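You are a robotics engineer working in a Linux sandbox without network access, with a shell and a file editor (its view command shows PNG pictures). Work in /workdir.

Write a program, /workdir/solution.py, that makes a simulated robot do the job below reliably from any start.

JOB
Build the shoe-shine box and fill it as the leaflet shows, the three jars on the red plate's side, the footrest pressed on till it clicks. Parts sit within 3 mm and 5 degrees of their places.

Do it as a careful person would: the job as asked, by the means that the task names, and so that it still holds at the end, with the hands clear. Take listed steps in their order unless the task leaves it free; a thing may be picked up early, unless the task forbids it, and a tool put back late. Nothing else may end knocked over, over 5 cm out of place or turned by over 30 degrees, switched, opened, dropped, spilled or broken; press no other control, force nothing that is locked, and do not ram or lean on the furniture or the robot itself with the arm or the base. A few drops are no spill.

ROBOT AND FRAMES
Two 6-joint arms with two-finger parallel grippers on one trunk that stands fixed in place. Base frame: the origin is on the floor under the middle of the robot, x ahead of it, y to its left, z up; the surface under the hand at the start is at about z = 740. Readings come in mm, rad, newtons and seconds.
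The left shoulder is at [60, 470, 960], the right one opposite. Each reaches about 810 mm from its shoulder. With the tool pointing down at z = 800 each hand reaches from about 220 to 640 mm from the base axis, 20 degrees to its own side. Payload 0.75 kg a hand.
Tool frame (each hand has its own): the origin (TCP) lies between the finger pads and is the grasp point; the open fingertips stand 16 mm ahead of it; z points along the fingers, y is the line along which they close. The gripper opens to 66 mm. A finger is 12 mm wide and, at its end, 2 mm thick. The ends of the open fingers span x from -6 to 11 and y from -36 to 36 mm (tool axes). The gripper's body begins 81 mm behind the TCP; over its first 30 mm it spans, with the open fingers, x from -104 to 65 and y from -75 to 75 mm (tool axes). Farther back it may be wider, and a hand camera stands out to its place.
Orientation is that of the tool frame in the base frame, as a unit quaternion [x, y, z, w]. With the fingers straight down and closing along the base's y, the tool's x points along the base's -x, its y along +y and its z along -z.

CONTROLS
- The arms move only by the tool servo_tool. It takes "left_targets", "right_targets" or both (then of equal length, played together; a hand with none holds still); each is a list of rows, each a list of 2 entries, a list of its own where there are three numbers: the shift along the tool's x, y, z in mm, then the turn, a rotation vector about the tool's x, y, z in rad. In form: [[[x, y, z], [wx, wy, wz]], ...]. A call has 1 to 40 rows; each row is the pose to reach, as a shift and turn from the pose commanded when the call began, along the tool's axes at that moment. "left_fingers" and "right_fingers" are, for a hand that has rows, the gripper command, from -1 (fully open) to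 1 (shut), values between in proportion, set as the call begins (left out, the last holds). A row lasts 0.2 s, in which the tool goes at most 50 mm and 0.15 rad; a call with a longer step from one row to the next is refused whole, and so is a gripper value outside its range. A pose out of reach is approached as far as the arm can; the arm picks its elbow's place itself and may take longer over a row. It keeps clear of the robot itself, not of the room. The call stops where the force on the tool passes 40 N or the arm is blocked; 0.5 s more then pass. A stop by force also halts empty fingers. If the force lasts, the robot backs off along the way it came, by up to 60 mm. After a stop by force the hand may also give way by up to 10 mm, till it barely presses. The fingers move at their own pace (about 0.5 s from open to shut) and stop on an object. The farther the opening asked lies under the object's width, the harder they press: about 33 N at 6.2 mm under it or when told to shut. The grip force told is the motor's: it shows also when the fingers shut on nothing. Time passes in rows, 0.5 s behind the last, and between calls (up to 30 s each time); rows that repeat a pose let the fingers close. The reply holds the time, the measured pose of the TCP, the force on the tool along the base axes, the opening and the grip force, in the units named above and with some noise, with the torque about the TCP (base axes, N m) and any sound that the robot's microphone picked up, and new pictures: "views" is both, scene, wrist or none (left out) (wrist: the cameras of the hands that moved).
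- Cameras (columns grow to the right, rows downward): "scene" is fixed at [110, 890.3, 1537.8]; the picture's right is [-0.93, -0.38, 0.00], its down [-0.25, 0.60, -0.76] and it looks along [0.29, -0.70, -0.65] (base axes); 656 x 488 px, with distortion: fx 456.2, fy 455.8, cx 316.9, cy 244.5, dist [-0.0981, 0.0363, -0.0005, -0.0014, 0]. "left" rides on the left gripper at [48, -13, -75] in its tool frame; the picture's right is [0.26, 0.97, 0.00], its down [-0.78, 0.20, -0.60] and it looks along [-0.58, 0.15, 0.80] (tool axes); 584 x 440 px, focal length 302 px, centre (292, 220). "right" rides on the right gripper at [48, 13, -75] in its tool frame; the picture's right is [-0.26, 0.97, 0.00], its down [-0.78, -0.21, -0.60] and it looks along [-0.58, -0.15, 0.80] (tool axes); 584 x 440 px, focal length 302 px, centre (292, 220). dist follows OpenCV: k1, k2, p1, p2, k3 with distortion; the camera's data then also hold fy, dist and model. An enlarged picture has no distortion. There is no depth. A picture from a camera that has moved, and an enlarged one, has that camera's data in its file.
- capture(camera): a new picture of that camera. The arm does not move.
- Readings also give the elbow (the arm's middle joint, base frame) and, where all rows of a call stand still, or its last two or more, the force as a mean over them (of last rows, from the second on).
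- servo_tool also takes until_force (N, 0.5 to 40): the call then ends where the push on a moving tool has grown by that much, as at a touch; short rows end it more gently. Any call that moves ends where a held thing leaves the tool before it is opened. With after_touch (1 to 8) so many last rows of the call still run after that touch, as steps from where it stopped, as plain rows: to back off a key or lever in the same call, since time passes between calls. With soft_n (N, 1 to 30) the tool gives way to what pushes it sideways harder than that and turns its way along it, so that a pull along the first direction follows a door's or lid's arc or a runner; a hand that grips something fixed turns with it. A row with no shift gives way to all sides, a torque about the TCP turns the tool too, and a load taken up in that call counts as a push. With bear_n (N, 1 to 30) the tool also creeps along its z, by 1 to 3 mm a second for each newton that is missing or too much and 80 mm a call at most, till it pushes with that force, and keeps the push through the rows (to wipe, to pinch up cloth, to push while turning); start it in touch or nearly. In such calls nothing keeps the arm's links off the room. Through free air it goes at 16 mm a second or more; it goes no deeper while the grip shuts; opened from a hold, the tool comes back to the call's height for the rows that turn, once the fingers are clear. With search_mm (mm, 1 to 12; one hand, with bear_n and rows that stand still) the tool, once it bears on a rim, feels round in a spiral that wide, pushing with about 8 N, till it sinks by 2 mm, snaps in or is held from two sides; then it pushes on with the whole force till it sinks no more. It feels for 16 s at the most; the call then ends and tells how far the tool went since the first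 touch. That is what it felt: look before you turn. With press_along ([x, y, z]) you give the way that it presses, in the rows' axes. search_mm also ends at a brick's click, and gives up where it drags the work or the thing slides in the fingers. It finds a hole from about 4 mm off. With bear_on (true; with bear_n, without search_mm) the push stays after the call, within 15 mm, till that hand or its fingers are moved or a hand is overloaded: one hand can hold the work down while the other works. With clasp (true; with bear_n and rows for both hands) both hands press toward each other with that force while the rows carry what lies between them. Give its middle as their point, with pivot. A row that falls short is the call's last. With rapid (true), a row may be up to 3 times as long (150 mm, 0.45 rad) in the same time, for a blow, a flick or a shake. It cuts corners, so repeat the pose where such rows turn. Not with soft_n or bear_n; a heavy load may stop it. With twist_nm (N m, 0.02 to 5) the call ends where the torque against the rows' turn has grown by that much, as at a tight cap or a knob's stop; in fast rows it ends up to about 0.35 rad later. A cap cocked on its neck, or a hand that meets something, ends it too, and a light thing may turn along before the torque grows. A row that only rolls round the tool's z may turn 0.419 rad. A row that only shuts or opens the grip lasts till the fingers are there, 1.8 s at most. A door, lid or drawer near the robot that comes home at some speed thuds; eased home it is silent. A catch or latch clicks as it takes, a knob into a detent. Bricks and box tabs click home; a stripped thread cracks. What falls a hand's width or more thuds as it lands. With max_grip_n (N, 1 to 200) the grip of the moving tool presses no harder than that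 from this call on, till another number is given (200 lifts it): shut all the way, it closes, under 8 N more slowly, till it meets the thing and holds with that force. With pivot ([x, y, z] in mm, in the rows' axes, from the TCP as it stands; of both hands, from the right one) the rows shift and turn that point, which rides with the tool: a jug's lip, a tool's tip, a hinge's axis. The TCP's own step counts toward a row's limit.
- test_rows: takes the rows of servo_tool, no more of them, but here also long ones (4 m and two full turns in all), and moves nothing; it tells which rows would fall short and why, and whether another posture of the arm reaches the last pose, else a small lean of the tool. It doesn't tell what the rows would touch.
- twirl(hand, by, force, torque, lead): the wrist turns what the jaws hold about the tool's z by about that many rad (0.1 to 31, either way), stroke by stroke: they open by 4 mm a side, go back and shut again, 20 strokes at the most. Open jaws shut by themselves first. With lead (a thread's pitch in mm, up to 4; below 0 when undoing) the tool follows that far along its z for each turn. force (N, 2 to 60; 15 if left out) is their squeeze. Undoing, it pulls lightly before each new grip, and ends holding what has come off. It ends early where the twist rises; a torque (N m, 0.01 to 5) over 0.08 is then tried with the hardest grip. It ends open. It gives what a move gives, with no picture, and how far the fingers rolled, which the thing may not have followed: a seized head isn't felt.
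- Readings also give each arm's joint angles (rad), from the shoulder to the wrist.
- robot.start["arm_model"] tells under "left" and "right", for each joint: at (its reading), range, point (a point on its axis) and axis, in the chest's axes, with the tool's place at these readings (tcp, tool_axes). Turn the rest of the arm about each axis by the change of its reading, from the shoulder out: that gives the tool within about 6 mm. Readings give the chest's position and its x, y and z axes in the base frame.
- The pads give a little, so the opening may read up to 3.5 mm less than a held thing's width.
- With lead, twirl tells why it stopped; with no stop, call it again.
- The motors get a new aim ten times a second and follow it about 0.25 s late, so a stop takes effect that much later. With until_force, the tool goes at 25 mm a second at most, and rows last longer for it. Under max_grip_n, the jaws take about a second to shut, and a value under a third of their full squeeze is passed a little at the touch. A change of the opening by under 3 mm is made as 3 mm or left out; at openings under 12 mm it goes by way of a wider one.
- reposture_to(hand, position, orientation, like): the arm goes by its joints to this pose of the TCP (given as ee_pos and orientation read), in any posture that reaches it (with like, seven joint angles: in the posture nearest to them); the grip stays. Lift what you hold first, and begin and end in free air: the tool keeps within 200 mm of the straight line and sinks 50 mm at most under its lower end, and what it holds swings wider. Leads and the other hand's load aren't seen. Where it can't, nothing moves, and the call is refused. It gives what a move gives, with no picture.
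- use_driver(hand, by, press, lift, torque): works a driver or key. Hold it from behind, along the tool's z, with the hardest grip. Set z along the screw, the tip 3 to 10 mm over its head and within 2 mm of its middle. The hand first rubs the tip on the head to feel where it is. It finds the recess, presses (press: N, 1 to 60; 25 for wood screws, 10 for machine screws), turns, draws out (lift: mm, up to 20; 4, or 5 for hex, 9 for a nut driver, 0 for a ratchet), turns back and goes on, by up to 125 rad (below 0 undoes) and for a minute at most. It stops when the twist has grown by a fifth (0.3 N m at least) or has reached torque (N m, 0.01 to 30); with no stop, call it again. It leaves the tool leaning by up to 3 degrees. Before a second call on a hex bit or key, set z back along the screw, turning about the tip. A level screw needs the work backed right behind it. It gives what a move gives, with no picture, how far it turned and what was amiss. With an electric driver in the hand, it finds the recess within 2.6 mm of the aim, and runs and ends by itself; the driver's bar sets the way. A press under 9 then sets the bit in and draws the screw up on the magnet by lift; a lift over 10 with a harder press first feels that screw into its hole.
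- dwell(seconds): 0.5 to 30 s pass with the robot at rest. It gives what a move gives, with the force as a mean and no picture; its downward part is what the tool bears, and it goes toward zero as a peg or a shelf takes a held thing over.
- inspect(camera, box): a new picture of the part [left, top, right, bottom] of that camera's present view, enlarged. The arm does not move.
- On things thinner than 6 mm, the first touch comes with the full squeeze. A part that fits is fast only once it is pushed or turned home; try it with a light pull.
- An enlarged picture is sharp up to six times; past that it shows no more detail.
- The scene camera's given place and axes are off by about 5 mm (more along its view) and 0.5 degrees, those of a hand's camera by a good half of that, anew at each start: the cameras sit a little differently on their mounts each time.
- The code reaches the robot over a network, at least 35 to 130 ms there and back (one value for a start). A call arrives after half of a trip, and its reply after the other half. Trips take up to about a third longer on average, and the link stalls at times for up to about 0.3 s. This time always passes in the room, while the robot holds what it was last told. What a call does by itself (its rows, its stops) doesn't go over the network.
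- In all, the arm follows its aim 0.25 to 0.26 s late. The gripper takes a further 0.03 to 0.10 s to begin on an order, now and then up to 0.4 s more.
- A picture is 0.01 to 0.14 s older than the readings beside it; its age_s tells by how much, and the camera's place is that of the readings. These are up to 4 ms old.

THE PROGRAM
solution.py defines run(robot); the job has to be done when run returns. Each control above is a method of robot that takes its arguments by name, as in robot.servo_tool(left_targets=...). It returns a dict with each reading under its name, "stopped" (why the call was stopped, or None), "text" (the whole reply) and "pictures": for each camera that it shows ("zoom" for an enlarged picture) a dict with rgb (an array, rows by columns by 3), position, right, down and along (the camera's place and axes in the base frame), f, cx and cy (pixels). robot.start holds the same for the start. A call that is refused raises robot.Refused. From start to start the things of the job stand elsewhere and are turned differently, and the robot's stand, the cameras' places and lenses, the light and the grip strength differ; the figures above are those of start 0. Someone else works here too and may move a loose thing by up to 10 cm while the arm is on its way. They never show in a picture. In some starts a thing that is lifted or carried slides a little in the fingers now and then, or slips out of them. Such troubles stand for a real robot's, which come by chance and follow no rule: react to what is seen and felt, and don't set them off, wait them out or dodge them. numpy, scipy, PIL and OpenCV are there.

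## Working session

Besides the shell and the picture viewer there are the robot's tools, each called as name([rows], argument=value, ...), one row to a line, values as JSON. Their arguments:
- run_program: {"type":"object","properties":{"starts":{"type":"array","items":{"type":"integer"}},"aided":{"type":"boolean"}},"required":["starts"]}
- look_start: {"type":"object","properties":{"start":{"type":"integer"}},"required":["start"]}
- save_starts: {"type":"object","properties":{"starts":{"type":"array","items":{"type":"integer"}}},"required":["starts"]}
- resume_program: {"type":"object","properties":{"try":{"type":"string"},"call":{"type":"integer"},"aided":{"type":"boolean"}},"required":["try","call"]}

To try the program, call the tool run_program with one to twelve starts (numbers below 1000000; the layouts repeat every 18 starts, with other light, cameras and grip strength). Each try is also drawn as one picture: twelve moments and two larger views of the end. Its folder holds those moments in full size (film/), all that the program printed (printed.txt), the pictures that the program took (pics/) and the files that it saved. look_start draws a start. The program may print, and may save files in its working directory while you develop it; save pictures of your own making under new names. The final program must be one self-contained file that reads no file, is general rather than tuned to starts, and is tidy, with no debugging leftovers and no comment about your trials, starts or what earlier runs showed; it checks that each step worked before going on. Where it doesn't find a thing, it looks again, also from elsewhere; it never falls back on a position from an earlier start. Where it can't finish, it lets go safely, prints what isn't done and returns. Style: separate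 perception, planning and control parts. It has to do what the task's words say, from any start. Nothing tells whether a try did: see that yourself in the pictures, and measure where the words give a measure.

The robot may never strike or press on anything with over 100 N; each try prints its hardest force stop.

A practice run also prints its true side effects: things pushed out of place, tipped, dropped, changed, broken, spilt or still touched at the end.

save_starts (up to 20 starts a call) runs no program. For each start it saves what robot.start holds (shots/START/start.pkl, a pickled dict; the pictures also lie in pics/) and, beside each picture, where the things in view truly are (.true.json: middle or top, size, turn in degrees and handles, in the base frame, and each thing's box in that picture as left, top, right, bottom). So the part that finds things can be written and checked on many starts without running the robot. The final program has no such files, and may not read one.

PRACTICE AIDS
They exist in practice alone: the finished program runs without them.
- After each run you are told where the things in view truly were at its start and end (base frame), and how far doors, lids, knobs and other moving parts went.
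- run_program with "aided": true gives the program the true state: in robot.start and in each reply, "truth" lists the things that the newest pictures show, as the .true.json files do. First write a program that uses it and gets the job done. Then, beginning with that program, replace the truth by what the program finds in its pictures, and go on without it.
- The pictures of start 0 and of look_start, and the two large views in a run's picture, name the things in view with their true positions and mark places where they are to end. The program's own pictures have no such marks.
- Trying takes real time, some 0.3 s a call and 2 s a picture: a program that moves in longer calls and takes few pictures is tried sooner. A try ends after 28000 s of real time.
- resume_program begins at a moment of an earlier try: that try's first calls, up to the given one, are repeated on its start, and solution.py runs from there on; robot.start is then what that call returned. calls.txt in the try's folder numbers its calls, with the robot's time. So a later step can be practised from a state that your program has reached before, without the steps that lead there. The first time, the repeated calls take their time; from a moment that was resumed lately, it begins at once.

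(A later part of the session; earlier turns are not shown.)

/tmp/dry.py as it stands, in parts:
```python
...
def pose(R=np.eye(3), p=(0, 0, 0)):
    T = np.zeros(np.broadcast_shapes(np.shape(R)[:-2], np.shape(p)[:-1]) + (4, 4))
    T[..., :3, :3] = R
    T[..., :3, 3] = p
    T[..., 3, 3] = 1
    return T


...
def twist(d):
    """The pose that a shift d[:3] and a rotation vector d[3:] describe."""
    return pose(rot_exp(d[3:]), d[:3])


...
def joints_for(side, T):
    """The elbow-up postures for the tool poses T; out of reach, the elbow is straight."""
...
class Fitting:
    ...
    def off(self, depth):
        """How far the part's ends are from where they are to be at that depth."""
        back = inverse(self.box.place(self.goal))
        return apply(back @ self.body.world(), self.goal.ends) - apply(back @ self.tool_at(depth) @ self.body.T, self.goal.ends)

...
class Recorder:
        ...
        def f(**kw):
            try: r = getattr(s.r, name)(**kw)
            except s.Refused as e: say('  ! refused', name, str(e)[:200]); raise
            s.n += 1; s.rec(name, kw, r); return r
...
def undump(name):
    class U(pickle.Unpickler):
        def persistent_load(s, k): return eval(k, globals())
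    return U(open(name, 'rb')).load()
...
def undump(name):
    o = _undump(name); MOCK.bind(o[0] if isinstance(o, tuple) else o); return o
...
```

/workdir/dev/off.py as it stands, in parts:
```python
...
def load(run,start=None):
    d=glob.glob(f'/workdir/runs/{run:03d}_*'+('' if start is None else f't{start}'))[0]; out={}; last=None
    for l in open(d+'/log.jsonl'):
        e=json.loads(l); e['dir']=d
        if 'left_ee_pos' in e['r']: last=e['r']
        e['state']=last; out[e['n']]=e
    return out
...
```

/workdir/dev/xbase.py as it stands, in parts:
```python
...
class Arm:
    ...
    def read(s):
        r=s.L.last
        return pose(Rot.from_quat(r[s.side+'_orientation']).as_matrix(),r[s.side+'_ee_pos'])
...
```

```bash
cd /workdir; cat src/h_planning.py; sed -n 60,151p src/b_robot.py; cat dev/rec.py dev/x5.py dev/x6.py dev/x8.py dev/off.py | head -190
```

```text
# ======================================================================================
# Planning: room, routes and viewpoints
# ======================================================================================

FIXTURES = [Body(Kind(name, Shape().block(box).done(), "black")) for name, box in (
    ("table", (150, 1000, -900, 900, 600, TABLE_Z)), ("platform", (-200, 195, -800, 800, 600, 840)),
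    ("left shoulder", (-20, 135, 395, 545, 600, 1000)), ("right shoulder", (-20, 135, -545, -395, 600, 1000)))]
BACK_OFF = 45.0


@functools.cache
def skin_of(shape, spacing):
    return shape.skin(spacing)


class Space:
    """Tells how far, up to FAR mm, a hand, an arm or a thing is from some obstacles."""

    FAR = 28.0

    def __init__(self, obstacles, fixtures=FIXTURES):
        self.obstacles = [(inverse(body.world()), body.shape) for body in (*obstacles, *fixtures)]

    def shape(self, poses, shape, spacing):
        points = skin_of(shape, spacing)
        room = np.full(len(poses), self.FAR)
        for back, obstacle in self.obstacles:
            local = back @ poses
            half = (obstacle.high - obstacle.low) / 2 + self.FAR
            reach = np.abs(local[:, :3, :3]) @ (shape.high - shape.middle)
            middles = local[:, :3, :3] @ shape.middle + local[:, :3, 3]
            near = np.flatnonzero((np.abs(middles - obstacle.middle) < half + reach).all(1))
            for some in np.array_split(near, len(near) // 100 + 1) if len(near) else ():
                cloud = apply(local[some], points)
                inside = (np.abs(cloud - obstacle.middle) < half).all(2)
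                if inside.any():
                    distances = np.full(inside.shape, self.FAR)
                    distances[inside] = obstacle.distance(cloud[inside])
                    room[some] = np.minimum(room[some], distances.min(1))
        return room

    def hand(self, poses, gap):
        fingers = [self.shape(poses @ shift(y=sign * gap / 2), shape, 6) for sign, shape in FINGER_SHAPES.items()]
        return np.min(fingers + [self.shape(poses, PALM_SHAPE, 12) - 2], axis=0)

    def arm(self, arm, postures):
        """The room of an arm in these postures, with its fingers and its load as they are."""
        poses = arm.tool.true_pose(postures)
        forearm = joint_frames(arm.side, postures + arm.tool.offsets(postures))[2]
        room = np.minimum(self.hand(poses, arm.gap), self.shape(forearm, FOREARM_SHAPE, 24) - 6)
        if arm.held is not None:
            room = np.minimum(room, self.shape(poses @ arm.held.T, arm.held.shape, 8))
        return room


class Planner:
    """Plans the arms' ways. Its `whim` is how much chance adds to a grasp's cost, so that a second try differs."""

    def __init__(self, rig, scene):
        self.rig, self.scene = rig, scene
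        self.rng, self.whim = np.random.default_rng(0), 0.0

    def standing(self, but=None):
        """The things that are in neither hand."""
        return [b for b in self.scene.things if b is not but and all(b is not arm.held for arm in self.rig.arms)]

    def space(self, arm, others):
        """All that an arm can run into, with the other arm's bodies taken to be `others`."""
        return Space([b for b in self.scene.things if b is not arm.held] + self.scene.rack + list(others))

    def route(self, arm, goal, margin=14.0):
        """Postures that lead from the present one to `goal` with room to spare, or None."""
        space, ends = self.space(arm, self.rig.other(arm).bodies), np.array([arm.q, goal])
        end_room = space.arm(arm, ends)
        raised = arm.tool.readings_for(shift(z=vec(25, 60, 110, 170))[:, None] @ arm.tool.true_pose(ends)).reshape(-1, 6)
        drawn = arm.tool.readings_for(arm.tool.true_pose(ends) @ shift(z=vec(-30, -80))[:, None]).reshape(-1, 6)
        share = self.rng.uniform(-0.1, 1.1, (70, 1))
        others = ends[0] + share * (ends[1] - ends[0]) + self.rng.normal(size=(70, 6)) * 0.22 - vec(0, 0.35, 0, 0, 0, 0)
        nodes = np.r_[raised, drawn, others]
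        nodes = nodes[joint_room(nodes) > 0]
        nodes = np.r_[ends, nodes[space.arm(arm, nodes) > margin]] if len(nodes) else ends
        lengths = norm((nodes[:, None] - nodes) * vec(450, 450, 350, 180, 220, 120), 2) + 10
        checked = set()
        for _ in range(250):
            before = dijkstra(lengths, indices=1, return_predecessors=True)[1]
            if before[0] < 0:
                break
            path = [0]
            while path[-1] != 1:
                path.append(before[path[-1]])
            for i, j in zip(path, path[1:]):
                if (i, j) not in checked:
                    way = np.linspace(0, lengths[i, j], int(lengths[i, j] / 14) + 3)
                    needed = np.full(len(way), margin)
                    for node, gone in ((i, way), (j, way[::-1])):
                        if node < 2:
                            needed = np.minimum(needed, end_room[node] - 1.5 + 0.1 * gone)
                    if (space.arm(arm, np.linspace(nodes[i], nodes[j], len(way))) < needed).any():
                        lengths[i, j] = lengths[j, i] = 0
                        break
                    checked.add((i, j))
            else:
                return nodes[path[1:]]
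        return None

    def free_places(self, body):
        """Some poses on the table with room all round where a thing can wait, those nearest to a shoulder first."""
        grid = np.mgrid[280:640:15, -570:571:15].reshape(2, -1).T
        reach = np.min([norm(grid - shoulder[:2], 1) for shoulder in SHOULDER.values()], axis=0)
        poses = shift(*grid[reach.argsort()].T) @ resting(body.kind, body.world()[:3, :3], TABLE_Z)
        poses = poses[self.scene.on_table(apply(poses, body.shape.spots)).all(1)]
        poses = poses[norm(poses[:, :2, 3] - body.world()[:2, 3], 1) > 80]
        room = Space(self.standing(body) + self.scene.rack, ()).shape(poses, body.shape, 10)
        chosen = []
        for T in poses[np.argsort(-room.round(), kind="stable")[:(room > 14).sum()]]:
            if len(chosen) < 12 and all(norm(T[:3, 3] - other[:3, 3]) > 40 for other in chosen):
                chosen.append(T)
        return chosen

    def hook(self, arm):
        """The tool's pose in the floor's frame with its fingertips in the hole nearest to its shoulder."""
        floor = self.scene.floor.world()
        holes = apply(floor, [(x, y, -6) for x in (-POST_X, POST_X) for y in (-POST_Y, POST_Y)])
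        hole = holes[norm(holes - SHOULDER[arm.side], 1).argmin()]
        poses = pose(tool_turn(QUARTERS[:, None] + yaw_of(floor), vec(0, 10) * RAD).reshape(-1, 3, 3), hole) @ pose(p=-FINGER_TIP)
        ease = np.minimum(joint_room(arm.tool.readings_for(poses)), 0.3) - 2 * (1 + poses[:, 2, 2])
        return inverse(floor) @ poses[ease.argmax()]

    def views(self, arm, target, distances, aside=()):
        """Free postures in which an arm's camera looks at a point, and their views."""
        other = self.rig.other(arm)
        turns = tool_turn(np.arange(24)[:, None] * np.pi / 12, vec(-25, -10, 5, 20, 35, 50) * RAD).reshape(-1, 3, 3)
        rays = unit(vec((0, -0.3, 1), (-0.4, -0.45, 1), (0.4, -0.45, 1), (0, 0.05, 1)))
        targets = apply(arm.camera.T, (vec(*distances)[:, None, None] * rays).reshape(-1, 3))
        postures = arm.tool.readings_for((pose(turns, target)[:, None] @ pose(p=-targets)).reshape(-1, 4, 4))
        postures = self.rng.permutation(postures[joint_room(postures) > 0.08])[:500]
        postures = postures[arm.tool.true_pose(postures)[:, 2, 3] > TABLE_Z + 55]
        postures = postures[self.space(arm, aside).arm(arm, postures) > 20][:150]
        views = []
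        for T in arm.tool.true_pose(postures):
            own = [Body(b.kind, T @ b.T) for b in (*arm.fingers.values(), arm.held) if b is not None]
            views.append(View(Frame(T @ arm.camera.T), own + list(aside[:len(other.bodies)])))
        return postures, views

    def overviews(self, arm, place, count=4):
        """Some postures, high up, from which an arm's camera sees the table round a place."""
        ground = np.r_[place[:2], TABLE_Z + 22]
        postures, views = self.views(arm, ground, (280, 340, 400))
        points = ground + np.c_[self.rng.normal(size=(80, 2)) * 65, np.zeros(80)]
        sights = [view.shows(points, self.scene.things) / view.project(ground)[1] for view in views]
        eyes = np.reshape([view.camera.T[:3, 3] for view in views], (-1, 3))
        usable = arm.tool.true_pose(postures)[:, 2, 3] > TABLE_Z + 180
        chosen, wanted = [], np.ones(len(points))
        while usable.any() and len(chosen) < count:
            best = np.argmax(np.where(usable, np.array(sights) @ wanted, -1))
            chosen.append(postures[best])
            wanted[sights[best] > 0] *= 0.4
            usable &= norm(eyes - eyes[best], 1) > 90
        return chosen


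class Lookout:
    """Postures for the free hand, each the one from which its camera would add most to what is
    known of how the held thing lies against its `mates`, one at each of the `points`."""

    def __init__(self, planner, holder, mates, points, last):
        self.belief, self.arm, self.swivel = planner.rig.belief, planner.rig.other(holder), swivel(holder.held)
        self.subjects = list(dict.fromkeys([planner.scene.floor, *mates, holder.held]))
        things, self.middle = planner.scene.things, points.mean(0)
        swept = [Body(b.kind, T @ b.T) for T in (last, last @ shift(z=-BACK_OFF)) for b in holder.bodies[:3]]
        postures, views = planner.views(self.arm, self.middle, (130, 175, 240, 330), holder.bodies + swept)
        near = np.vstack([points + (0, 0, z) for z in (2, 20)])
        blockers = [b for b in things if b not in self.subjects[1:]]
        sight = [view.shows(near, blockers).mean() / view.project(self.middle)[1] ** 0.3 for view in views]
        self.options = [(postures[k], views[k].camera.T[:3, 3], self._information(views[k], things))
                        for k in np.argsort(sight)[::-1][:50]]
        weights = vec(0.55 if holder.held.kind in BOARDS else 1, 1, 0.45)[:, None]
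        axes = (last @ holder.held.T)[:3, :3]
        self.tests = np.vstack([weights * self._motion(pose(axes, point), {holder.held: 1, mate: -1})[:3]
                                for mate, point in zip(mates, points)])

    def _motion(self, T, signs):
        """A sum of the subjects' motions at the pose T, by the errors of the subjects and the camera."""
        blocks = [signs.get(b, 0) * adjoint(inverse(T) @ b.world()) for b in self.subjects]
        return np.hstack(blocks + [signs.get(None, 0) * adjoint(inverse(T) @ pose(p=self.middle))])

    def _information(self, view, things):
        motions = [self._motion(b.world(), {b: 1, None: -1}) for b in self.subjects]
        return sum(J.T @ Edges(view, b, things, b).promise() @ J for J, b in zip(motions, self.subjects))

    def __iter__(self):
        while self.options:
            J = np.vstack([self.belief.jacobian(b, self.subjects[0]) for b in self.subjects])
            P = np.pad(J @ self.belief.P @ J.T, (0, 6))
            P[-12:-6, -12:-6] += self.swivel
            P[-6:, -6:] = leeway(0.5, 0.5, 0.5, 0.12, 0.12, 0.12)

            def doubt(option):
                after = np.linalg.solve(np.eye(len(P)) + P @ option[2], P)
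                return np.trace(self.tests @ after @ self.tests.T) * (1 + 0.03 * norm(option[0] - self.arm.q))

            posture, eye, _ = min(self.options, key=doubt)
            self.options = [option for option in self.options if norm(option[1] - eye) > 60]
            yield posture
def joint_room(q):
    """About how far, in rad, a posture is from the ends of the joints' useful ranges."""
    return np.minimum((q - JOINT_LOW) / (1, 1, 1.8, 1, 1, 1), (JOINT_HIGH - q) / (1, 1.27, 1, 1, 1, 1)).min(-1)


def weight_torques(q):
    """What the arm's own weight puts on each joint, in N m."""
    _, shoulder, elbow, roll, pitch, _ = np.moveaxis(q, -1, 0)
    sin, cos = np.sin(shoulder + elbow), np.cos(shoulder + elbow)
    hand = 90 * (sin * np.cos(pitch) + cos * np.cos(roll) * np.sin(pitch))
    forearm = hand + 1.5 * FOREARM * sin
    upper = forearm + 2.5 * (ELBOW_OFFSET[0] * np.cos(shoulder) + ELBOW_OFFSET[2] * np.sin(shoulder))
    wrist = 90 * (sin * np.cos(roll) * np.cos(pitch) + cos * np.sin(pitch))
    return 0.008 * np.stack([0 * hand, upper, forearm, -90 * sin * np.sin(roll) * np.sin(pitch), wrist, 0 * hand], -1)


def tool_turn(heading, lean):
    """The tool's axes with the fingers down and leaning forward, toward the compass `heading`."""
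    return rot_z(heading) @ rot_y(-np.asarray(lean)) @ FINGERS_DOWN


def finger_shape(sign):
    """One finger, with the inner face of its tip at y = 0."""
    def section(z, x0, x1, y0, y1):
        return np.array([(x0, y0, z), (x1, y0, z), (x1, y1, z), (x0, y1, z)]) * (1, sign, 1)

    tip, middle = section(16, -1.54, 8.25, 0, 2.16), section(-25, -15.57, 16.89, 3.72, 18.86)
    root = section(-60, -28, 28, 6.9, 30)
    shape = Shape().line(tip[0], tip[1])
    for k in (0, 2):
        shape.line(tip[k], middle[k] + 0.3 * (middle[k] - tip[k]), middle[k] - middle.mean(0))
    shape.solid(np.r_[tip, middle]).solid(np.r_[middle, root])
    return shape.solid(np.r_[root, section(-80, -18, 23, 6.9, 30)]).done()


FINGER_SHAPES = {sign: finger_shape(sign) for sign in (-1, 1)}
PALM_SHAPE = (Shape().block((-16, 28, -77, 77, -105, -80)).block((28, 66, -36, 36, -108, -74))
              .block((-112, -38, -28, 28, -145, -101)).block((-38, 38, -36, 36, -235, -100)).done())
FOREARM_SHAPE = Shape().block((-35, FOREARM, -36, 36, -28, 28)).done()
UPPER_ARM_SHAPE = Shape().block((-30, 30, -45, 45, 0, 330)).block((-30, 90, -45, 45, 270, 330)).done()


class Linkage(Frame):
    """Where a tool truly is: its reading, corrected for the errors of the arm's build.

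    The errors are the joints' offsets, their sag under the arm's weight, a rest that changes
    as the arm moves, and the shoulder's own place.
    """

    OFFSET, SAG, REST, BASE = slice(0, 6), slice(6, 12), slice(12, 18), slice(18, 24)
    REST_SPREAD = vec(0.04, 0.04, 0.05, 0.07, 0.07, 0.07) * RAD
    SPREAD = np.r_[np.full(6, 1.5 * RAD), vec(0, 0.001, 0.002, 0.004, 0.004, 0), REST_SPREAD,
                   spread(3, 3, 3, 0.2, 0.2, 0.01)]

    def __init__(self, side):
        super().__init__()
        self.side = side
        self.errors = np.zeros(len(self.SPREAD))
        self.q = np.zeros(6)

    def offsets(self, q):
        e = self.errors
        return e[self.OFFSET] + e[self.SAG] * weight_torques(q) + e[self.REST]

    def base(self):
        return pose(p=SHOULDER[self.side]) @ twist(self.errors[self.BASE]) @ pose(p=-SHOULDER[self.side])

    def true_pose(self, q):
        return self.base() @ tool_pose(self.side, q + self.offsets(q))

    def readings_for(self, T):
        """The joint readings at which the tool truly has the pose T."""
        q = joints_for(self.side, inverse(self.base()) @ T)
        return q - self.offsets(q - self.errors[self.OFFSET])

    def note(self, q, belief):
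        """Takes new joint readings; the rest of the error fades with the way gone."""
        kept, fresh = np.ones(len(self.errors)), np.zeros(len(self.errors))
        kept[self.REST] = np.exp(-norm(q - self.q))
        fresh[self.REST] = self.REST_SPREAD * np.sqrt(1 - kept[self.REST] ** 2)
        belief.fade(self, kept, fresh)
        self.q = q
        self.correct(self.errors * (kept - 1))

    def motions(self):
        joints = adjoint(self.base()) @ joint_motions(self.side, self.q + self.offsets(self.q))
        return np.c_[joints, joints * weight_torques(self.q), joints,
                     adjoint(pose(p=SHOULDER[self.side]))]

    def correct(self, errors):
        self.errors = self.errors + errors
        self.T = self.true_pose(self.q)


# ---- dev only: records calls and pictures, checkpoints
import json, time, pickle, os, sys, traceback
np.set_printoptions(suppress=True, linewidth=200, precision=2)
REC = None
class Recorder:
    def __init__(s, robot, first=0):
        global REC; REC = s
        s.r = robot; s.n = first; s.f = open('log.jsonl', 'w'); s.start = robot.start; s.Refused = robot.Refused; s.t = robot.start.get('t', 0)
        s.rec('start', {}, robot.start)
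    def rec(s, name, kw, r):
        d = {k: v for k, v in r.items() if k not in ('pictures', 'arm_model')}; s.t = r.get('t', s.t)
        if name != 'start':
          for c, p in r.get('pictures', {}).items():
            cv2.imwrite(f'p{s.n:04d}_{c}.png', p['rgb'][:, :, ::-1], [cv2.IMWRITE_PNG_COMPRESSION, 1])
        d['pics'] = {c: {k: v for k, v in p.items() if k != 'rgb'} for c, p in r.get('pictures', {}).items()}
        s.f.write(json.dumps(dict(n=s.n, wall=time.time(), cpu=time.process_time(), call=name, kw=kw, r=d), default=lambda o: o.tolist()) + '\n'); s.f.flush()
        if r.get('stopped') or any('out of reach' in k or 'sound' in k or 'heard' in k for k in r):
            say('  !', name, r.get('stopped'), {k: str(v)[:90] for k, v in r.items() if 'out of reach' in k or 'sound' in k or 'heard' in k})
    def __getattr__(s, name):
        if name.startswith('__'): raise AttributeError(name)
        def f(**kw):
            try: r = getattr(s.r, name)(**kw)
            except s.Refused as e: say('  ! refused', name, str(e)[:200]); raise
            s.n += 1; s.rec(name, kw, r); return r
        return f
def say(*a):
    with open('say.txt', 'a') as f: print('[%d]' % REC.n, *a, file=f)
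def _named():
    d = {id(v): k for k, v in globals().items() if isinstance(v, (type, Kind, Shape))}
    for k, v in list(globals().items()):
        if isinstance(v, Kind): d[id(v.shape)] = k + '.shape'
    for g in (-1, 1): d[id(FINGER[g])] = 'FINGER[%d]' % g; d[id(FINGER[g].shape)] = 'FINGER[%d].shape' % g
    d[id(REC)] = 'REC'
    return d
def dump(obj, name):
    d = _named()
    class P(pickle.Pickler):
        def persistent_id(s, o): return d.get(id(o))
    with open(name, 'wb') as f: P(f).dump(obj)
def undump(name):
    class U(pickle.Unpickler):
        def persistent_load(s, k): return eval(k, globals())
    return U(open(name, 'rb')).load()
def checkpoint(obj, what=''):
    dump(obj, 'ck%04d.pkl' % REC.n); say('CHECKPOINT', what, 't=%.0f' % REC.t)
LAST = int(os.environ.get('LAST', 99))
class Enough(BaseException): pass
def progress(M):
    g = M.transfer.goal if M.transfer else None
    checkpoint(M, (g.kind.name + str((untwist(inverse(g.T) @ g.body.T) / spread(1, 1, 1, 1, 1, 1)).round(1)) if g and g.body else '?') + ' cpu %.0f' % time.process_time())
    if sum(g.body is not None for g in M.box.goals) >= LAST: raise Enough
_see = Scene.see
def _logged_see(self, body, picture, slack=None, starts=(), least=0.0):
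    if not isinstance(picture.camera.parent, type(None)):
        with open('cases.pkl', 'ab') as f: pickle.dump(dict(n=REC.n, kind=body.kind.name, me=self.things.index(body) if body in self.things else -1, cam=picture.camera.world(), grey=picture.grey, doubt=self.belief.doubt(body, picture.camera), slack=slack, held=body.parent is not None and body.parent is not self.floor, things=[(b.kind.name, b.world(), b.parent is self.floor) for b in self.things], screens=[(_named()[id(b.kind)], b.world()) for b in picture.screens]), f)
    T0 = body.world().copy(); sd = np.sqrt(np.diag(self.belief.doubt(body, picture.camera))); got = []
    _M = Match.__init__
    def spy(m, *a, **k): _M(m, *a, **k); got.append(m)
    Match.__init__ = spy
    try: m = _see(self, body, picture, slack, starts, least)
    finally: Match.__init__ = _M
    g = m or max(got, key=lambda g: g.support); d = untwist(inverse(T0) @ g.T)
    if hasattr(g,"fits") and g.count:
        with open('see.txt', 'a') as f: print('[%d]' % REC.n, body.kind.name, 'NO' if not m else 'OK' if m is got[0] else 'MOVED', '/'.join('%.2f' % x.support for x in got[:2] + [g][:len(got) > 2]), 'n %d s %.1f' % (g.count, g.strain), d[:3].round(1), (d[3:] / RAD).round(1), 'sd', sd[:3].round(1), (sd[3:] / RAD).round(1), file=f)
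        with open('edges.pkl', 'ab') as f: pickle.dump((REC.n, body.kind.name, m is not None, np.vstack([np.c_[e.pixels, e.along] for e in g.edges]).astype(np.float32), g.fits.astype(np.float32)), f)
    return m
Scene.see = _logged_see

def resume(robot,ck):
    Recorder(robot,int(ck[-8:-4])); M=undump('/workdir/runs/'+ck)
    for a in M.arms: a.__dict__.setdefault('shut',a.held is not None)
    M.__dict__.setdefault('patience',30); M.rig.__dict__.setdefault('clicks',0); M.planner.__dict__.setdefault('whim',0.)
    if not hasattr(M.scene,'rack'): M.scene.rack=[Body(RACK,b.T) for b in M.scene.things if b.kind in BOARDS and b.parent is None]
    old=M.box; M.box=Box(M.scene); M.transfer=None if not any(a.held for a in M.arms) else M.transfer
    for g,o in zip(M.box.goals,old.goals):
        g.body=o.body
        if g.body: g.body.seat,g.body.play=g.T,g.play
        if M.transfer and M.transfer.goal is o: M.transfer.goal=g
    return M
def guarded(M,*steps):
    try:
        try:
            for s in steps: s()
        except Setback as e: print('Stopped:',e); checkpoint(M,'FAIL '+repr(e))
        M.finish()
    except Enough: print('enough')
    except Exception as e:
        checkpoint(M,'CRASH '+repr(e)); print(''.join(traceback.format_exc().splitlines(True)[-9:]))

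def run(robot):
    if isinstance(robot,globals().get('Mock',int)):
        M=resume(robot,'scenes/%s_ck0000.pkl'%sys.argv[1]); guarded(M,M.find_plate,lambda:M.persist(M.make_room),M.build)
    else:
        M=Builder(Recorder(robot)); guarded(M,M.prepare,M.build)

def run(robot):
    global LAST
    ck,LAST=open('/workdir/dev/ck.txt').read().split()[:2]; LAST=int(LAST)
    M=resume(robot,ck); guarded(M,M.build)
# offline helpers on top of the real code
import glob,json,pickle,sys,time
exec(compile(''.join(open(f).read() for f in sorted(glob.glob('/workdir/src/*.py'))),'/tmp/all.py','exec'))
open('/tmp/all.py','w').write(''.join(open(f).read() for f in sorted(glob.glob('/workdir/src/*.py'))))
np.set_printoptions(suppress=True,linewidth=200,precision=2)
def load(run,start=None):
    d=glob.glob(f'/workdir/runs/{run:03d}_*'+('' if start is None else f't{start}'))[0]; out={}; last=None
    for l in open(d+'/log.jsonl'):
        e=json.loads(l); e['dir']=d
        if 'left_ee_pos' in e['r']: last=e['r']
        e['state']=last; out[e['n']]=e
    return out
def data(e):
    cam=list(e['r']['pics'])[0]; p=dict(e['r']['pics'][cam]); p['rgb']=cv2.imread(f"{e['dir']}/p{e['n']:04d}_{cam}.png")[:,:,::-1]; return p
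def draw(pic,bodies,blockers,k=1,text='',gain=1.3):
    im=(255*(pic.smooth.clip(0,255)/255.)**(1/gain)).astype(np.uint8)[:,:,::-1].copy()
    if k!=1: im=cv2.resize(im,None,fx=k,fy=k,interpolation=cv2.INTER_CUBIC)
    for b in bodies:
        E=Edges(pic,b,b.world(),blockers)
        if not len(E): continue
        o,c=E.nearest(2)
        for u,t,a,w in zip(E.pixels,E.along,o,c):
            p,q=[tuple((((u+s*1.2*t+.5)*k-.5)*16).round().astype(int)) for s in(-1,1)]
            cv2.line(im,p,q,(0,255,255) if abs(a)<1 and w>.3 else (255,0,255),1,cv2.LINE_8,4)
    cv2.putText(im,text,(3,14),0,0.5,(255,255,255)); return im
def sheet(ims,cols=3,name='a'):
    h=max(i.shape[0] for i in ims); w=max(i.shape[1] for i in ims); W=np.zeros((h*((len(ims)+cols-1)//cols),w*cols,3),np.uint8)
    for k,i in enumerate(ims): W[h*(k//cols):h*(k//cols)+i.shape[0],w*(k%cols):w*(k%cols)+i.shape[1]]=i
    cv2.imwrite(f'/workdir/dev/v/{name}.png',W)
def truth(start):
    seen={}
    for c in ['scene','left','right']:
        for t in json.load(open(f'/workdir/shots/{start%18}/pics/000_{c}.true.json'))['things']: seen[(t['name'],tuple(t['centre']))]=t
    return list(seen.values())
class Fake:
    Refused=Exception
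    def __init__(s,r): s.start=r
exec(open('/workdir/dev/rec.py').read().split('def checkpoint')[0])
def cases(pattern,kinds=None):
    for d in sorted(glob.glob('/workdir/runs/'+pattern)):
        if not os.path.exists(d+'/cases.pkl'): continue
        f=open(d+'/cases.pkl','rb'); L={}
        for l in open(d+'/log.jsonl'):
            if '"pics": {"' in l: e=json.loads(l); e['dir']=d; L[e['n']]=e
        while 1:
            try: c=pickle.load(f)
            except EOFError: break
            if c['n'] in L and c['me']>=0 and (kinds is None or any(k in c['kind'] for k in kinds)): c['e']=L[c['n']]; c['id']='%s:%d'%(d.split('start')[-1],c['n']); c['zoom']=c['e']['call']=='inspect'; yield c
def setup(c):
    K={v.name:v for v in globals().values() if isinstance(v,Kind)}; cam=Camera(c['cam'],None); cam.grey=c['grey']
    pic=Picture(data(c['e']),cam,[Body(eval(k),T) for k,T in c['screens']]); pic.grey=c['grey']; things=[Body(K[k],T) for k,T,_ in c['things']]
    for b,t in zip(things,c['things']):
        if t[2]: b.attach(things[0])
    return pic,things[c['me']],things
def crop(pic,m,k=330,text='',marks=True):
    px=np.vstack([e.pixels for e in m.edges]); c=(px.min(0)+px.max(0))/2; s=k/(np.ptp(px,axis=0).max()*1.25+10); A=np.array([[s,0,k/2-s*c[0]],[0,s,k/2-s*c[1]]])
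    im=cv2.warpAffine((255*(pic.smooth.clip(0,255)/255.)**.65).astype(np.uint8)[:,:,::-1],A,(k,k),flags=cv2.INTER_CUBIC)
    for u,t,w in zip(px,np.vstack([e.along for e in m.edges]),m.fits if marks else []):
        p,q=[tuple(((A@np.r_[u+g*1.5/s*t,1])*16).round().astype(int)) for g in(-1,1)]; cv2.line(im,p,q,(0,255,255) if w>.3 else (255,0,255),1,cv2.LINE_8,4)
    cv2.putText(im,text,(3,14),0,.45,(255,255,255)); return im
```

```bash
cd /workdir; for s in 40 32 29; do echo == $s; grep -nE "stand|left |pick (black|brown|white|bottle|blue|brush|red|can)|SETBACK|NOTE|final|FAIL" runs/030_start$s/say.txt | awk '/pick (bl|br|wh|re|ca|bo)/{f=1} f' | cut -c1-200 | sed 's/^[0-9]*://' ; done; sed -n 1,59p src/b_robot.py
```

```text
== 40
[828] pick brown jar right [ 1.54  5.75 66.86  1.78 -2.32  0.23]
[858] stand 9 [-1.73  1.72  6.17] tilt 0.7
[863] left True 2.3 mm 0.0 deg
[863] SETBACK the brown jar does not sit right
[863] pick brown jar right [ 1.93 -7.2  65.98 -1.71 -2.23 -0.34]
[892] stand 9 [0.14 0.21 1.35] tilt 0.2
[895] left True 0.6 mm 0.1 deg
[895] pick black jar right [-1.5   5.59 66.95  1.57  2.04 -0.53]
[919] stand 4 [ 0.13 -0.71  0.17] tilt 0.2
[922] left True 0.3 mm 0.0 deg
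[922] pick white jar right [ 3.08 -3.08 67.54 -1.16 -2.79 -0.08]
[946] stand 3 [ 0.41 -0.38  1.89] tilt 0.3
[949] left True 1.4 mm 0.1 deg
[949] pick brush right [-0.25 -0.25 73.12 -1.11  2.68  0.15]
[975] pick brush left [ 2.38  2.38 72.12  2.46  1.02 -1.02]
[1007] stand 9 [ 1.51 -0.73  5.21] tilt 7.6
[1012] left True 6.6 mm 0.2 deg
[1012] SETBACK the brush does not sit right
[1012] pick brush left [-6.32  3.65 78.09  0.61  2.29 -0.25]
[1039] stand 3 [-0.05  0.71  0.52] tilt 0.1
[1042] left True 0.6 mm 0.2 deg
[1042] pick bottle right [ -5.79   0.   105.95  -0.     2.49  -0.  ]
[1068] stand 2 [-0.27 -0.53  0.89] tilt 6.8
[1071] left True 1.4 mm 0.0 deg
[1071] pick can right [-10.35  -5.97  96.79  -2.54  -0.68  -1.25]
[1096] stand 4 [0.16 0.64 0.37] tilt 6.8
[1099] left True 1.3 mm 0.1 deg
[1120] final [('corne', '1.1/0.5'), ('corne', '0.7/0.6'), ('corne', '0.6/0.4'), ('corne', '0.2/0.6'), ('long ', '0.7/0.2'), ('long ', '1.0/0.3'), ('short', '0.7/0.4'), ('short', '0.3/0.1'), ('divi
[1158] left True 4.8 mm 2.0 deg
[1178] final [('corne', '1.1/0.5'), ('corne', '0.7/0.6'), ('corne', '0.6/0.4'), ('corne', '0.2/0.6'), ('long ', '0.7/0.3'), ('long ', '0.9/0.2'), ('short', '0.7/0.4'), ('short', '0.3/0.1'), ('divi
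== 32
[787] pick black jar right [-0.   -7.3  66.09 -1.76  1.76  0.73]
[810] stand 1 [-0.14  0.08  0.38] tilt 0.1
[813] left True 0.3 mm 0.0 deg
[813] pick white jar right [-0.   -0.77 68.25 -2.08  2.08  0.27]
[845] stand 9 [1.28 0.18 0.92] tilt 0.2
[848] left True 1.4 mm 0.0 deg
[848] NOTE aside can
[877] pick brown jar right [-5.01 -2.89 66.95 -0.65  2.42  0.22]
[900] stand 3 [0.3  0.47 0.81] tilt 0.2
[903] left True 0.6 mm 0.0 deg
[903] pick brush right [-11.54  -3.09  72.79  -2.7   -0.35  -1.33]
[930] pick brush left [ 0.25 -0.93 80.24  1.85  2.41 -0.12]
[956] stand 1 [ 0.07 -0.3   2.33] tilt 7.1
[961] left True 2.6 mm 0.1 deg
[961] SETBACK the brush does not sit right
[961] pick brush left [-11.82   6.82  78.98   2.64  -0.71   1.09]
[972] SETBACK the brush is not where it was
[1039] SETBACK there is no way to take the short panel
[1103] pick bottle right [ -0.25   0.93 107.24  -2.43   1.86   0.16]
[1127] pick bottle left [ -7.45  -0.   104.98   3.08   0.     0.61]
[1154] stand 4 [-0.52  0.48  0.42] tilt 0.2
[1157] left True 1.1 mm 0.2 deg
[1157] pick can right [ 0.    0.   85.   -1.11  2.68  0.15]
[1185] stand 4 [0.62 0.37 1.3 ] tilt 7.0
[1188] left True 0.5 mm 0.0 deg
[1188] SETBACK there is no way to take the brush
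[1188] SETBACK there is no way to take the brush
[1188] SETBACK there is no way to take the brush
[1207] SETBACK there is no way to take the brush
[1207] SETBACK there is no way to take the brush
[1207] SETBACK there is no way to take the brush
[1273] SETBACK there is no way to take the brush
[1273] SETBACK there is no way to take the brush
[1273] SETBACK there is no way to take the brush
[1292] SETBACK there is no way to take the brush
[1292] CHECKPOINT FAIL Setback('there is no way to take the brush') t=2518
== 29
[683] pick brown jar right [-7.84  7.84 62.3   2.46 -1.02  1.02]
[705] stand 1 [ 0.43 -0.07  0.58] tilt 0.2
[708] left True 0.4 mm 0.2 deg
[708] pick black jar right [ 0.    0.   45.    1.45  2.52 -0.19]
[735] pick black jar left [ 3.08  3.08 67.54  1.16 -2.79  0.08]
[759] stand 3 [0.2  0.66 1.58] tilt 0.2
[762] left True 0.7 mm 0.0 deg
[762] pick white jar right [-4.04 -1.08 67.6  -0.34  2.6   0.09]
[786] stand 2 [-0.16 -0.    1.36] tilt 0.3
[789] left True 0.3 mm 0.1 deg
[789] pick brush right [-0.62 -1.07 73.    2.72  1.57  0.  ]
[815] pick brush left [ 1.24  0.   73.    0.    3.14  0.  ]
[839] stand 0 [0.26 0.4  2.35] tilt 0.3
[842] left True 0.7 mm 0.1 deg
[842] pick bottle right [ 0.    0.   93.   -2.79 -0.37 -1.16]
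[870] pick bottle left [ -1.9  -1.9 107.    2.9   1.2   0. ]
[895] stand 3 [ 0.24 -0.66  1.14] tilt 0.4
[898] left True 1.6 mm 0.0 deg
[898] pick can right [ -3.09 -11.54  96.79  -1.92  -1.47  -0.95]
[924] stand 4 [ 0.7  -0.23  0.26] tilt 7.3
[929] left True 3.2 mm 0.4 deg
[929] SETBACK the can does not sit right
[929] pick can left [ -1.25  -2.16 104.04  -1.39   2.41   0.28]
[954] stand 3 [0.29 0.45 1.28] tilt 0.1
[957] left True 0.1 mm 0.2 deg
[977] final [('corne', '0.4/1.4'), ('corne', '0.6/1.0'), ('corne', '0.7/0.9'), ('corne', '1.1/0.8'), ('long ', '0.8/0.3'), ('long ', '0.8/0.1'), ('short', '0.4/0.6'), ('short', '0.4/0.5'), ('divid
[1001] pick footrest left [-33.66  -0.    23.3    3.11   0.     0.41]
[1038] left True 8.1 mm 6.7 deg
[1060] final [('corne', '0.3/1.3'), ('corne', '0.6/0.6'), ('corne', '0.6/0.7'), ('corne', '0.9/0.6'), ('long ', '0.7/0.4'), ('long ', '0.8/0.1'), ('short', '0.4/0.6'), ('short', '0.4/0.5'), ('divi


# ======================================================================================
# The robot's build
# ======================================================================================

SIDES = ("left", "right")
SHOULDER = {"left": vec(60, 470, 960), "right": vec(60, -470, 960)}
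HANDED = {"left": -1.0, "right": 1.0}
ELBOW_OFFSET, FOREARM, HAND_LENGTH = vec(60, 0, 300), 300.0, 199.8
JOINT_AXES = (2, 1, 1, 0, 1, 0)
JOINT_LOW = vec(-0.9, -1.7, 0.26, -2.9, 0.2, -2.95)
JOINT_HIGH = vec(2.2, 1.208, 2.7, 2.9, 2.1, 2.95)
FLANGE = pose(rot_y(np.pi / 2), (HAND_LENGTH, 0, 0))
FINGERS_DOWN = np.diag([-1.0, 1.0, -1.0])
FINGER_TIP = vec(3.3, 0, 16)
FULL_GAP = 66.0
CAMERA_MOUNT = {"left": pose(rot_exp(vec(-31.2, -24.0, 72.42) * RAD), (48.3, -13, -74.8)),
                "right": pose(rot_exp(vec(-25.7, -33.42, 100.8) * RAD), (48.3, 13, -74.8))}
FOCAL, PICTURE_SIZE = 302.1, vec(584, 440)


def joint_frames(side, q):
    """The frames behind the six joints and, last, the tool's; q may hold many postures."""
    q = np.asarray(q, float)
    places = (SHOULDER[side], (0, 0, 0), ELBOW_OFFSET, (FOREARM, 0, 0), (0, 0, 0), (0, 0, 0))
    frames = [np.eye(4)]
    for k, (axis, place) in enumerate(zip(JOINT_AXES, places)):
        angle = q[..., k] * (1 if axis == 1 else HANDED[side]) - (k == 2) * np.pi / 2
        frames.append(frames[-1] @ pose(rotation(axis, angle), place))
    return frames[1:] + [frames[-1] @ FLANGE]


def tool_pose(side, q):
    return joint_frames(side, q)[-1]


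def joint_motions(side, q):
    """The tool's motion (shift at the base's origin, turn) for each joint, as columns."""
    return np.array([adjoint(T)[:, 3 + axis] * (1 if axis == 1 else HANDED[side])
                     for T, axis in zip(joint_frames(side, q), JOINT_AXES)]).T


def joints_for(side, T):
    """The elbow-up postures for the tool poses T; out of reach, the elbow is straight."""
    upper = norm(ELBOW_OFFSET)
    bend = np.arctan2(ELBOW_OFFSET[0], ELBOW_OFFSET[2])
    wrist = T[..., :3, 3] - HAND_LENGTH * T[..., :3, 2] - SHOULDER[side]
    d = norm(wrist, -1)
    waist = np.arctan2(wrist[..., 1], wrist[..., 0])
    shoulder = (np.arccos(wrist[..., 2] / d) - bend
                - np.arccos(np.clip((upper ** 2 + d ** 2 - FOREARM ** 2) / (2 * upper * d), -1, 1)))
    elbow = np.pi + bend - np.arccos(np.clip((upper ** 2 + FOREARM ** 2 - d ** 2) / (2 * upper * FOREARM), -1, 1))
    M = rot_y(np.pi / 2 - shoulder - elbow) @ rot_z(-waist) @ T[..., :3, :3] @ FLANGE[:3, :3].T
    g = HANDED[side]
    return np.stack([g * waist, shoulder, elbow, g * np.arctan2(M[..., 1, 0], -M[..., 2, 0]),
                     np.arccos(np.clip(M[..., 0, 0], -1, 1)), g * np.arctan2(M[..., 0, 1], M[..., 0, 2])], -1)
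```

```bash
cd /workdir; ls runs/030_start29 | grep -v "^p[0-9]" | grep -v "^ck"; for s in 40 29; do grep final runs/030_start$s/say.txt | tail -1 | cut -c300-; done; awk '/pick footrest/{f=1} f' runs/030_start29/say.txt | cut -c1-220; grep footrest runs/030_start29/see.txt | tail -22; cat runs/030_start29/printed.txt | tail -5
```

```text
calls.txt
cases.pkl
edges.pkl
film
film.png
log.jsonl
pics
printed.txt
say.txt
search1060.pkl
search215.pkl
search977.pkl
see.txt
solution.py
'brown', '1.5/0.1'), ('black', '0.8/0.1'), ('white', '1.5/0.1'), ('brush', '0.9/0.0'), ('bottl', '1.4/0.1'), ('can', '1.5/0.0'), ('footr', '0.7/0.5')]
'brown', '0.4/0.1'), ('black', '0.6/0.0'), ('white', '0.2/0.0'), ('brush', '0.5/0.0'), ('bottl', '2.2/0.0'), ('can', '0.4/0.0'), ('footr', '1.3/0.5')]
[977] pick footrest right [33.66  0.   23.3  -0.   -2.88 -0.  ]
[988] stage
[1001] pick footrest left [-33.66  -0.    23.3    3.11   0.     0.41]
[1015] place
[1027]    hover 2 [-0.3 -0.3 -1.6 -0.3 -0.1 -1.7] aside [0. 0. 0. 0.] lean [0.1 0.4 0.1 0.3]
[1029]    at [-0.1  0.6  2.  -0.1  0.8  1.9]
[1030] footrest [0.1 0.7 2.  0.1 0.9 1.7] [ 0.8 -0.8  2.6] hand [ 24.8   0.1  32.2 177.8   0.5  23.7]
[1031] push 10 [ 3.9 -8.9 15.1] [ 8.77 10.87]
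[1032] push 14 [  6.8 -12.6  20. ] [ 9.6  13.89]
[1033]   ! servo_tool None {'heard': 'snap'}
[1033] push 18 [ 12.4 -18.6  24. ] [10.6  17.69]
[1038] left True 8.1 mm 6.7 deg
[1038] CHECKPOINT footrest[-3.4 -3.6 -4.8  1.6  4.8 -2. ] cpu 304 t=1877
[1060] searched {} [('corner post', array([577.89, 256.3 , 759.9 ,   0.  ,   0.  ,   3.13]))]
[1060] final [('corne', '0.3/1.3'), ('corne', '0.6/0.6'), ('corne', '0.6/0.7'), ('corne', '0.9/0.6'), ('long ', '0.7/0.4'), ('long ', '0.8/0.1'), ('short', '0.4/0.6'), ('short', '0.4/0.5'), ('divid', '1.0/0.3'), ('divid'
[980] footrest OK 0.72 n 173 s 1.5 [ 0.5 -0.3 -0.2] [-0.  -0.1  0.1] sd [0.4 0.6 0.4] [0.1 0.1 0.1]
[982] footrest OK 0.68 n 204 s 1.4 [ 0.2  0.2 -0. ] [ 0. -0. -0.] sd [0.2 0.4 0.3] [0.1 0.1 0.1]
[985] footrest OK 0.61/0.64 n 238 s 2.5 [ 0.5 -0.3 -0.1] [-0.1 -0.   0. ] sd [0.2 0.3 0.2] [0.1 0.1 0.1]
[988] footrest OK 0.62/0.64/0.62 n 240 s 1.7 [-0.8  0.2 -0.6] [ 0.4 -0.8  0.5] sd [0.9 2.1 1.1] [1.6 1.5 2.4]
[990] footrest OK 0.64 n 240 s 1.1 [-0.   0.1  0.1] [ 0.2 -0.   0. ] sd [0.1 0.1 0.2] [0.2 0.1 0.1]
[992] footrest MOVED 0.53/0.57 n 213 s 0.7 [-0.6 -0.2  0.8] [-0.3  0.9 -0.6] sd [0.2 0.3 0.4] [0.2 0.1 0.1]
[994] footrest OK 0.57/0.60 n 151 s 1.8 [ 0.   0.4 -0. ] [-0.  -0.   0.1] sd [0.1 0.4 0.2] [0.1 0.1 0.1]
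[996] footrest OK 0.63 n 228 s 2.0 [-0.   0.2 -0.3] [0.3 0.3 0. ] sd [0.7 0.3 1.3] [0.2 2.5 0.2]
[1005] footrest OK 0.80 n 141 s 0.8 [-0.2 -0.1  0.2] [ 0.5 -0.  -0.3] sd [0.9 0.9 0.7] [1. 1. 1.]
[1007] footrest OK 0.76 n 163 s 1.7 [-0.5  0.1 -0.3] [0.1 0.1 0. ] sd [0.3 0.3 0.6] [0.7 0.4 0.1]
[1010] footrest OK 0.67 n 192 s 2.4 [-0.1  0.1 -0.3] [-0.5  0.4  0. ] sd [0.3 0.3 0.4] [0.3 0.2 0.1]
[1015] footrest OK 0.68 n 194 s 1.3 [0.4 1.3 0.2] [-0.9 -0.2  0. ] sd [0.9 2.1 1.2] [1.6 1.5 2.4]
[1017] footrest OK 0.70 n 194 s 1.2 [-0.  -0.1 -0.1] [ 0.   0.1 -0. ] sd [0.1 0.1 0.3] [0.2 0.2 0.1]
[1019] footrest OK 0.45/0.46 n 269 s 2.8 [-0.  -0.1  0.3] [ 0.3 -0.1  0. ] sd [0.2 0.2 0.3] [0.1 0.1 0.1]
[1022] footrest OK 0.49/0.48 n 273 s 3.1 [ 0.1 -0.4 -0.6] [ 0.  -0.1 -0. ] sd [0.7 0.2 1.2] [0.2 2.5 0.1]
[1024] footrest OK 0.63 n 148 s 1.7 [0.1 0.1 0. ] [0. 0. 0.] sd [0.1 0.2 0.1] [0.1 0.1 0.1]
[1030] footrest OK 0.63 n 95 s 0.9 [ 0.2  0.1 -0.1] [0.  0.1 0. ] sd [0.7 0.2 1.2] [0.2 2.5 0.2]
[1038] footrest OK 0.44/0.43 n 221 s 1.7 [ 0.8 -0.1  0. ] [-0.9 -1.6 -0.2] sd [1.  1.  0.8] [1.8 1.1 1.1]
[1060] footrest MOVED 0.49/0.61 n 229 s 1.2 [1.9 3.4 5.1] [-1.2 -4.6  2. ] sd [0.3 0.5 0.3] [0.6 0.3 0.4]
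[1060] footrest OK 0.62 n 204 s 3.4 [-0.3 -0.   0.2] [-0.  -0.  -0.1] sd [0.1 0.1 0.2] [0.2 0.1 0.1]
[1060] footrest OK 0.70 n 213 s 3.1 [-0.   0.  -0.3] [ 0.2 -0.1  0. ] sd [0.1 0.1 0.1] [0.2 0.1 0. ]
[1060] footrest OK 0.69 n 159 s 2.3 [ 0.  -0.   0.3] [-0. -0. -0.] sd [0.1 0.1 0.2] [0.1 0.  0. ]
The box is built and filled.
```

```bash
cd /workdir; cat dev/calls.py; python3 dev/calls.py 30 32 961 973; grep -E "^\[9(6[1-9]|7[0-2])\]" runs/030_start32/say.txt runs/030_start32/see.txt | cut -d: -f2- | cut -c1-170
```

```text
import json,glob,sys,numpy as np
np.set_printoptions(suppress=True,precision=2,linewidth=200)
f=glob.glob('/workdir/runs/%03d_*t%s/log.jsonl'%(int(sys.argv[1]),sys.argv[2]))[0]
for l in open(f):
    x=json.loads(l); r=x['r']
    if int(sys.argv[3])<=x['n']<=int(sys.argv[4]):
        s='left' if 'left_targets' in x['kw'] or 'left' in x['kw'].values() else 'right'
        if x['call'] in('capture','inspect'): print(x['n'],x['call'],s); continue
        print(x['n'],x['call'][:5],s[0],len(x['kw'].get(s+'_targets',[])),x['kw'].get(s+'_fingers',''),np.round(r[s+'_ee_pos'],1),np.delete(r[s+'_joint angles'],2),'gap',r[s+'_finger_gap'],'F',np.round(r[s+'_ft_force']),r.get('heard') or '',(r.get('stopped') or '')[:70])
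961 inspect right
962 servo r 17  [ 329.8 -451.8 1032.2] [ 0.07 -0.29  1.97 -0.01  1.46  0.07] gap 66.0 F [8. 1. 2.]  
963 servo l 16  [550.3  84.9 887.9] [0.42 1.15 0.45 0.85 1.51 1.52] gap 42.5 F [ 1. -2.  2.]  
964 capture left
965 servo l 15  [541.9  66.  863.4] [0.46 1.19 0.46 0.85 1.46 1.53] gap 42.5 F [-14.   8.   1.]  
966 servo l 7  [533.7  55.8 839.8] [0.48 1.21 0.49 0.86 1.42 1.52] gap 42.5 F [ 8. -3.  1.]  
967 capture left
968 servo l 7  [535.9  56.6 853.7] [0.47 1.19 0.49 0.86 1.44 1.52] gap 42.5 F [ 2. -1. -4.]  
969 servo l 4  [537.7  54.7 863.9] [0.48 1.2  0.43 0.85 1.46 1.54] gap 42.5 F [-18.   9.   3.]  
970 servo l 3 1.0 [534.8  55.8 849.6] [0.48 1.2  0.47 0.86 1.44 1.53] gap 0.0 F [ 5. -1.  3.]  
971 servo l 3 -0.288 [534.6  56.1 847.2] [0.48 1.2  0.47 0.86 1.44 1.52] gap 42.2 F [ 6. -3.  1.]  
972 servo l 9  [548.9  86.1 879.4] [0.42 1.17 0.44 0.85 1.52 1.54] gap 42.2 F [17. -8. -2.]  
973 servo l 11  [516.   83.7 955. ] [0.63 0.6  1.11 0.27 1.02 2.64] gap 42.2 F [12. -8.  1.]  
[961] left True 2.6 mm 0.1 deg
[961] SETBACK the brush does not sit right
[961] pick brush left [-11.82   6.82  78.98   2.64  -0.71   1.09]
[972] SETBACK the brush is not where it was
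[961] box floor OK 0.62 n 570 s 2.8 [ 1.1 -0.8  0.1] [-0.1 -0.1  0.1] sd [0.6 0.8 0.6] [0.1 0.1 0.1]
[961] brush OK 0.69 n 72 s 0.9 [-0.  -0.   0.1] [-0.  0. -0.] sd [0.3 0.1 0.2] [0.1 0.1 7.8]
[964] brush OK 0.92 n 38 s 1.0 [ 0.  -0.5  0.3] [-0. -0. -0.] sd [0.6 0.7 0.6] [0.1 0.1 7.8]
[967] brush OK 0.92 n 47 s 1.6 [-0.1 -0.3 -0.2] [-0.1 -0.1  0. ] sd [0.3 0.3 0.4] [0.1 0.1 7.8]
```

```bash
cd /workdir; cat > dev/q1.py <<'E'
exec(open('/workdir/dev/off.py').read())
L=load(30,32)
M=undump('/workdir/runs/030_start32/'+sorted(f for f in os.listdir('/workdir/runs/030_start32') if f.startswith('ck') and int(f[2:6])<=961)[-1])
n0=max(int(f[2:6]) for f in os.listdir('/workdir/runs/030_start32') if f.startswith('ck') and int(f[2:6])<=961)
C=M.arms[0].command
for n in range(n0+1,974):
    e=L[n]; kw=e['kw']
    if e['call']=='reposture_to' and kw['hand']=='left': C=pose(Rotation.from_quat(kw['orientation']).as_matrix(),kw['position']); print(n,'repost')
    if 'left_targets' in kw:
        rows=[C@twist(np.ravel(r)) for r in kw['left_targets']]; C=rows[-1]
        if n>=963:
            print(n,'aim',joints_for('left',C).round(3).tolist(),'max sh %.3f'%max(joints_for('left',T)[1] for T in rows),'q',np.delete(e['r']['left_joint angles'],2).tolist(), 'dt %.1f'%(e['r']['t']-L[n-1]['r'].get('t',0)), [k for k in e['r'] if 'reach' in k])
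print([ (j['range']) for j in pickle.load(open('/workdir/shots/0/start.pkl','rb'))['arm_model']['left']['joints']])
E
python3 dev/q1.py 2>&1 | tail -14
```

```text
963 aim [0.421, 1.156, 0.422, 0.858, 1.529, 1.54] max sh 1.156 q [0.424, 1.147, 0.454, 0.85, 1.513, 1.525] dt 3.9 []
965 aim [0.46, 1.173, 0.454, 0.862, 1.458, 1.532] max sh 1.173 q [0.457, 1.185, 0.463, 0.855, 1.464, 1.527] dt 1725.1 []
966 aim [0.482, 1.192, 0.478, 0.865, 1.429, 1.522] max sh 1.192 q [0.478, 1.208, 0.494, 0.859, 1.422, 1.517] dt 2.1 []
968 aim [0.474, 1.146, 0.459, 0.866, 1.445, 1.529] max sh 1.158 q [0.475, 1.189, 0.489, 0.862, 1.435, 1.522] dt 1729.6 []
969 aim [0.481, 1.191, 0.457, 0.857, 1.445, 1.529] max sh 1.191 q [0.478, 1.197, 0.435, 0.852, 1.456, 1.543] dt 1.4 []
970 aim [0.481, 1.191, 0.457, 0.857, 1.445, 1.529] max sh 1.191 q [0.476, 1.204, 0.468, 0.857, 1.442, 1.527] dt 1.5 []
971 aim [0.481, 1.191, 0.457, 0.857, 1.445, 1.529] max sh 1.191 q [0.478, 1.204, 0.475, 0.857, 1.44, 1.525] dt 1.5 []
972 aim [0.422, 1.114, 0.431, 0.851, 1.532, 1.541] max sh 1.157 q [0.422, 1.168, 0.44, 0.848, 1.524, 1.543] dt 2.4 []
973 aim [0.63, 0.546, 1.119, 0.266, 1.011, 2.651] max sh 1.114 q [0.627, 0.599, 1.112, 0.271, 1.021, 2.642] dt 3.2 []
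Traceback (most recent call last):
  File "/workdir/dev/q1.py", line 13, in <module>
    print([ (j['range']) for j in pickle.load(open('/workdir/shots/0/start.pkl','rb'))['arm_model']['left']['joints']])
                                  ~~~~~~~~~~~~~~~~~~~~~~~~~~~~~~~~~~~~~~~~~~~~~~~~~~~~~~~~~~~~~~~~~~~~~~~~~^^^^^^^^^^
KeyError: 'joints'
```

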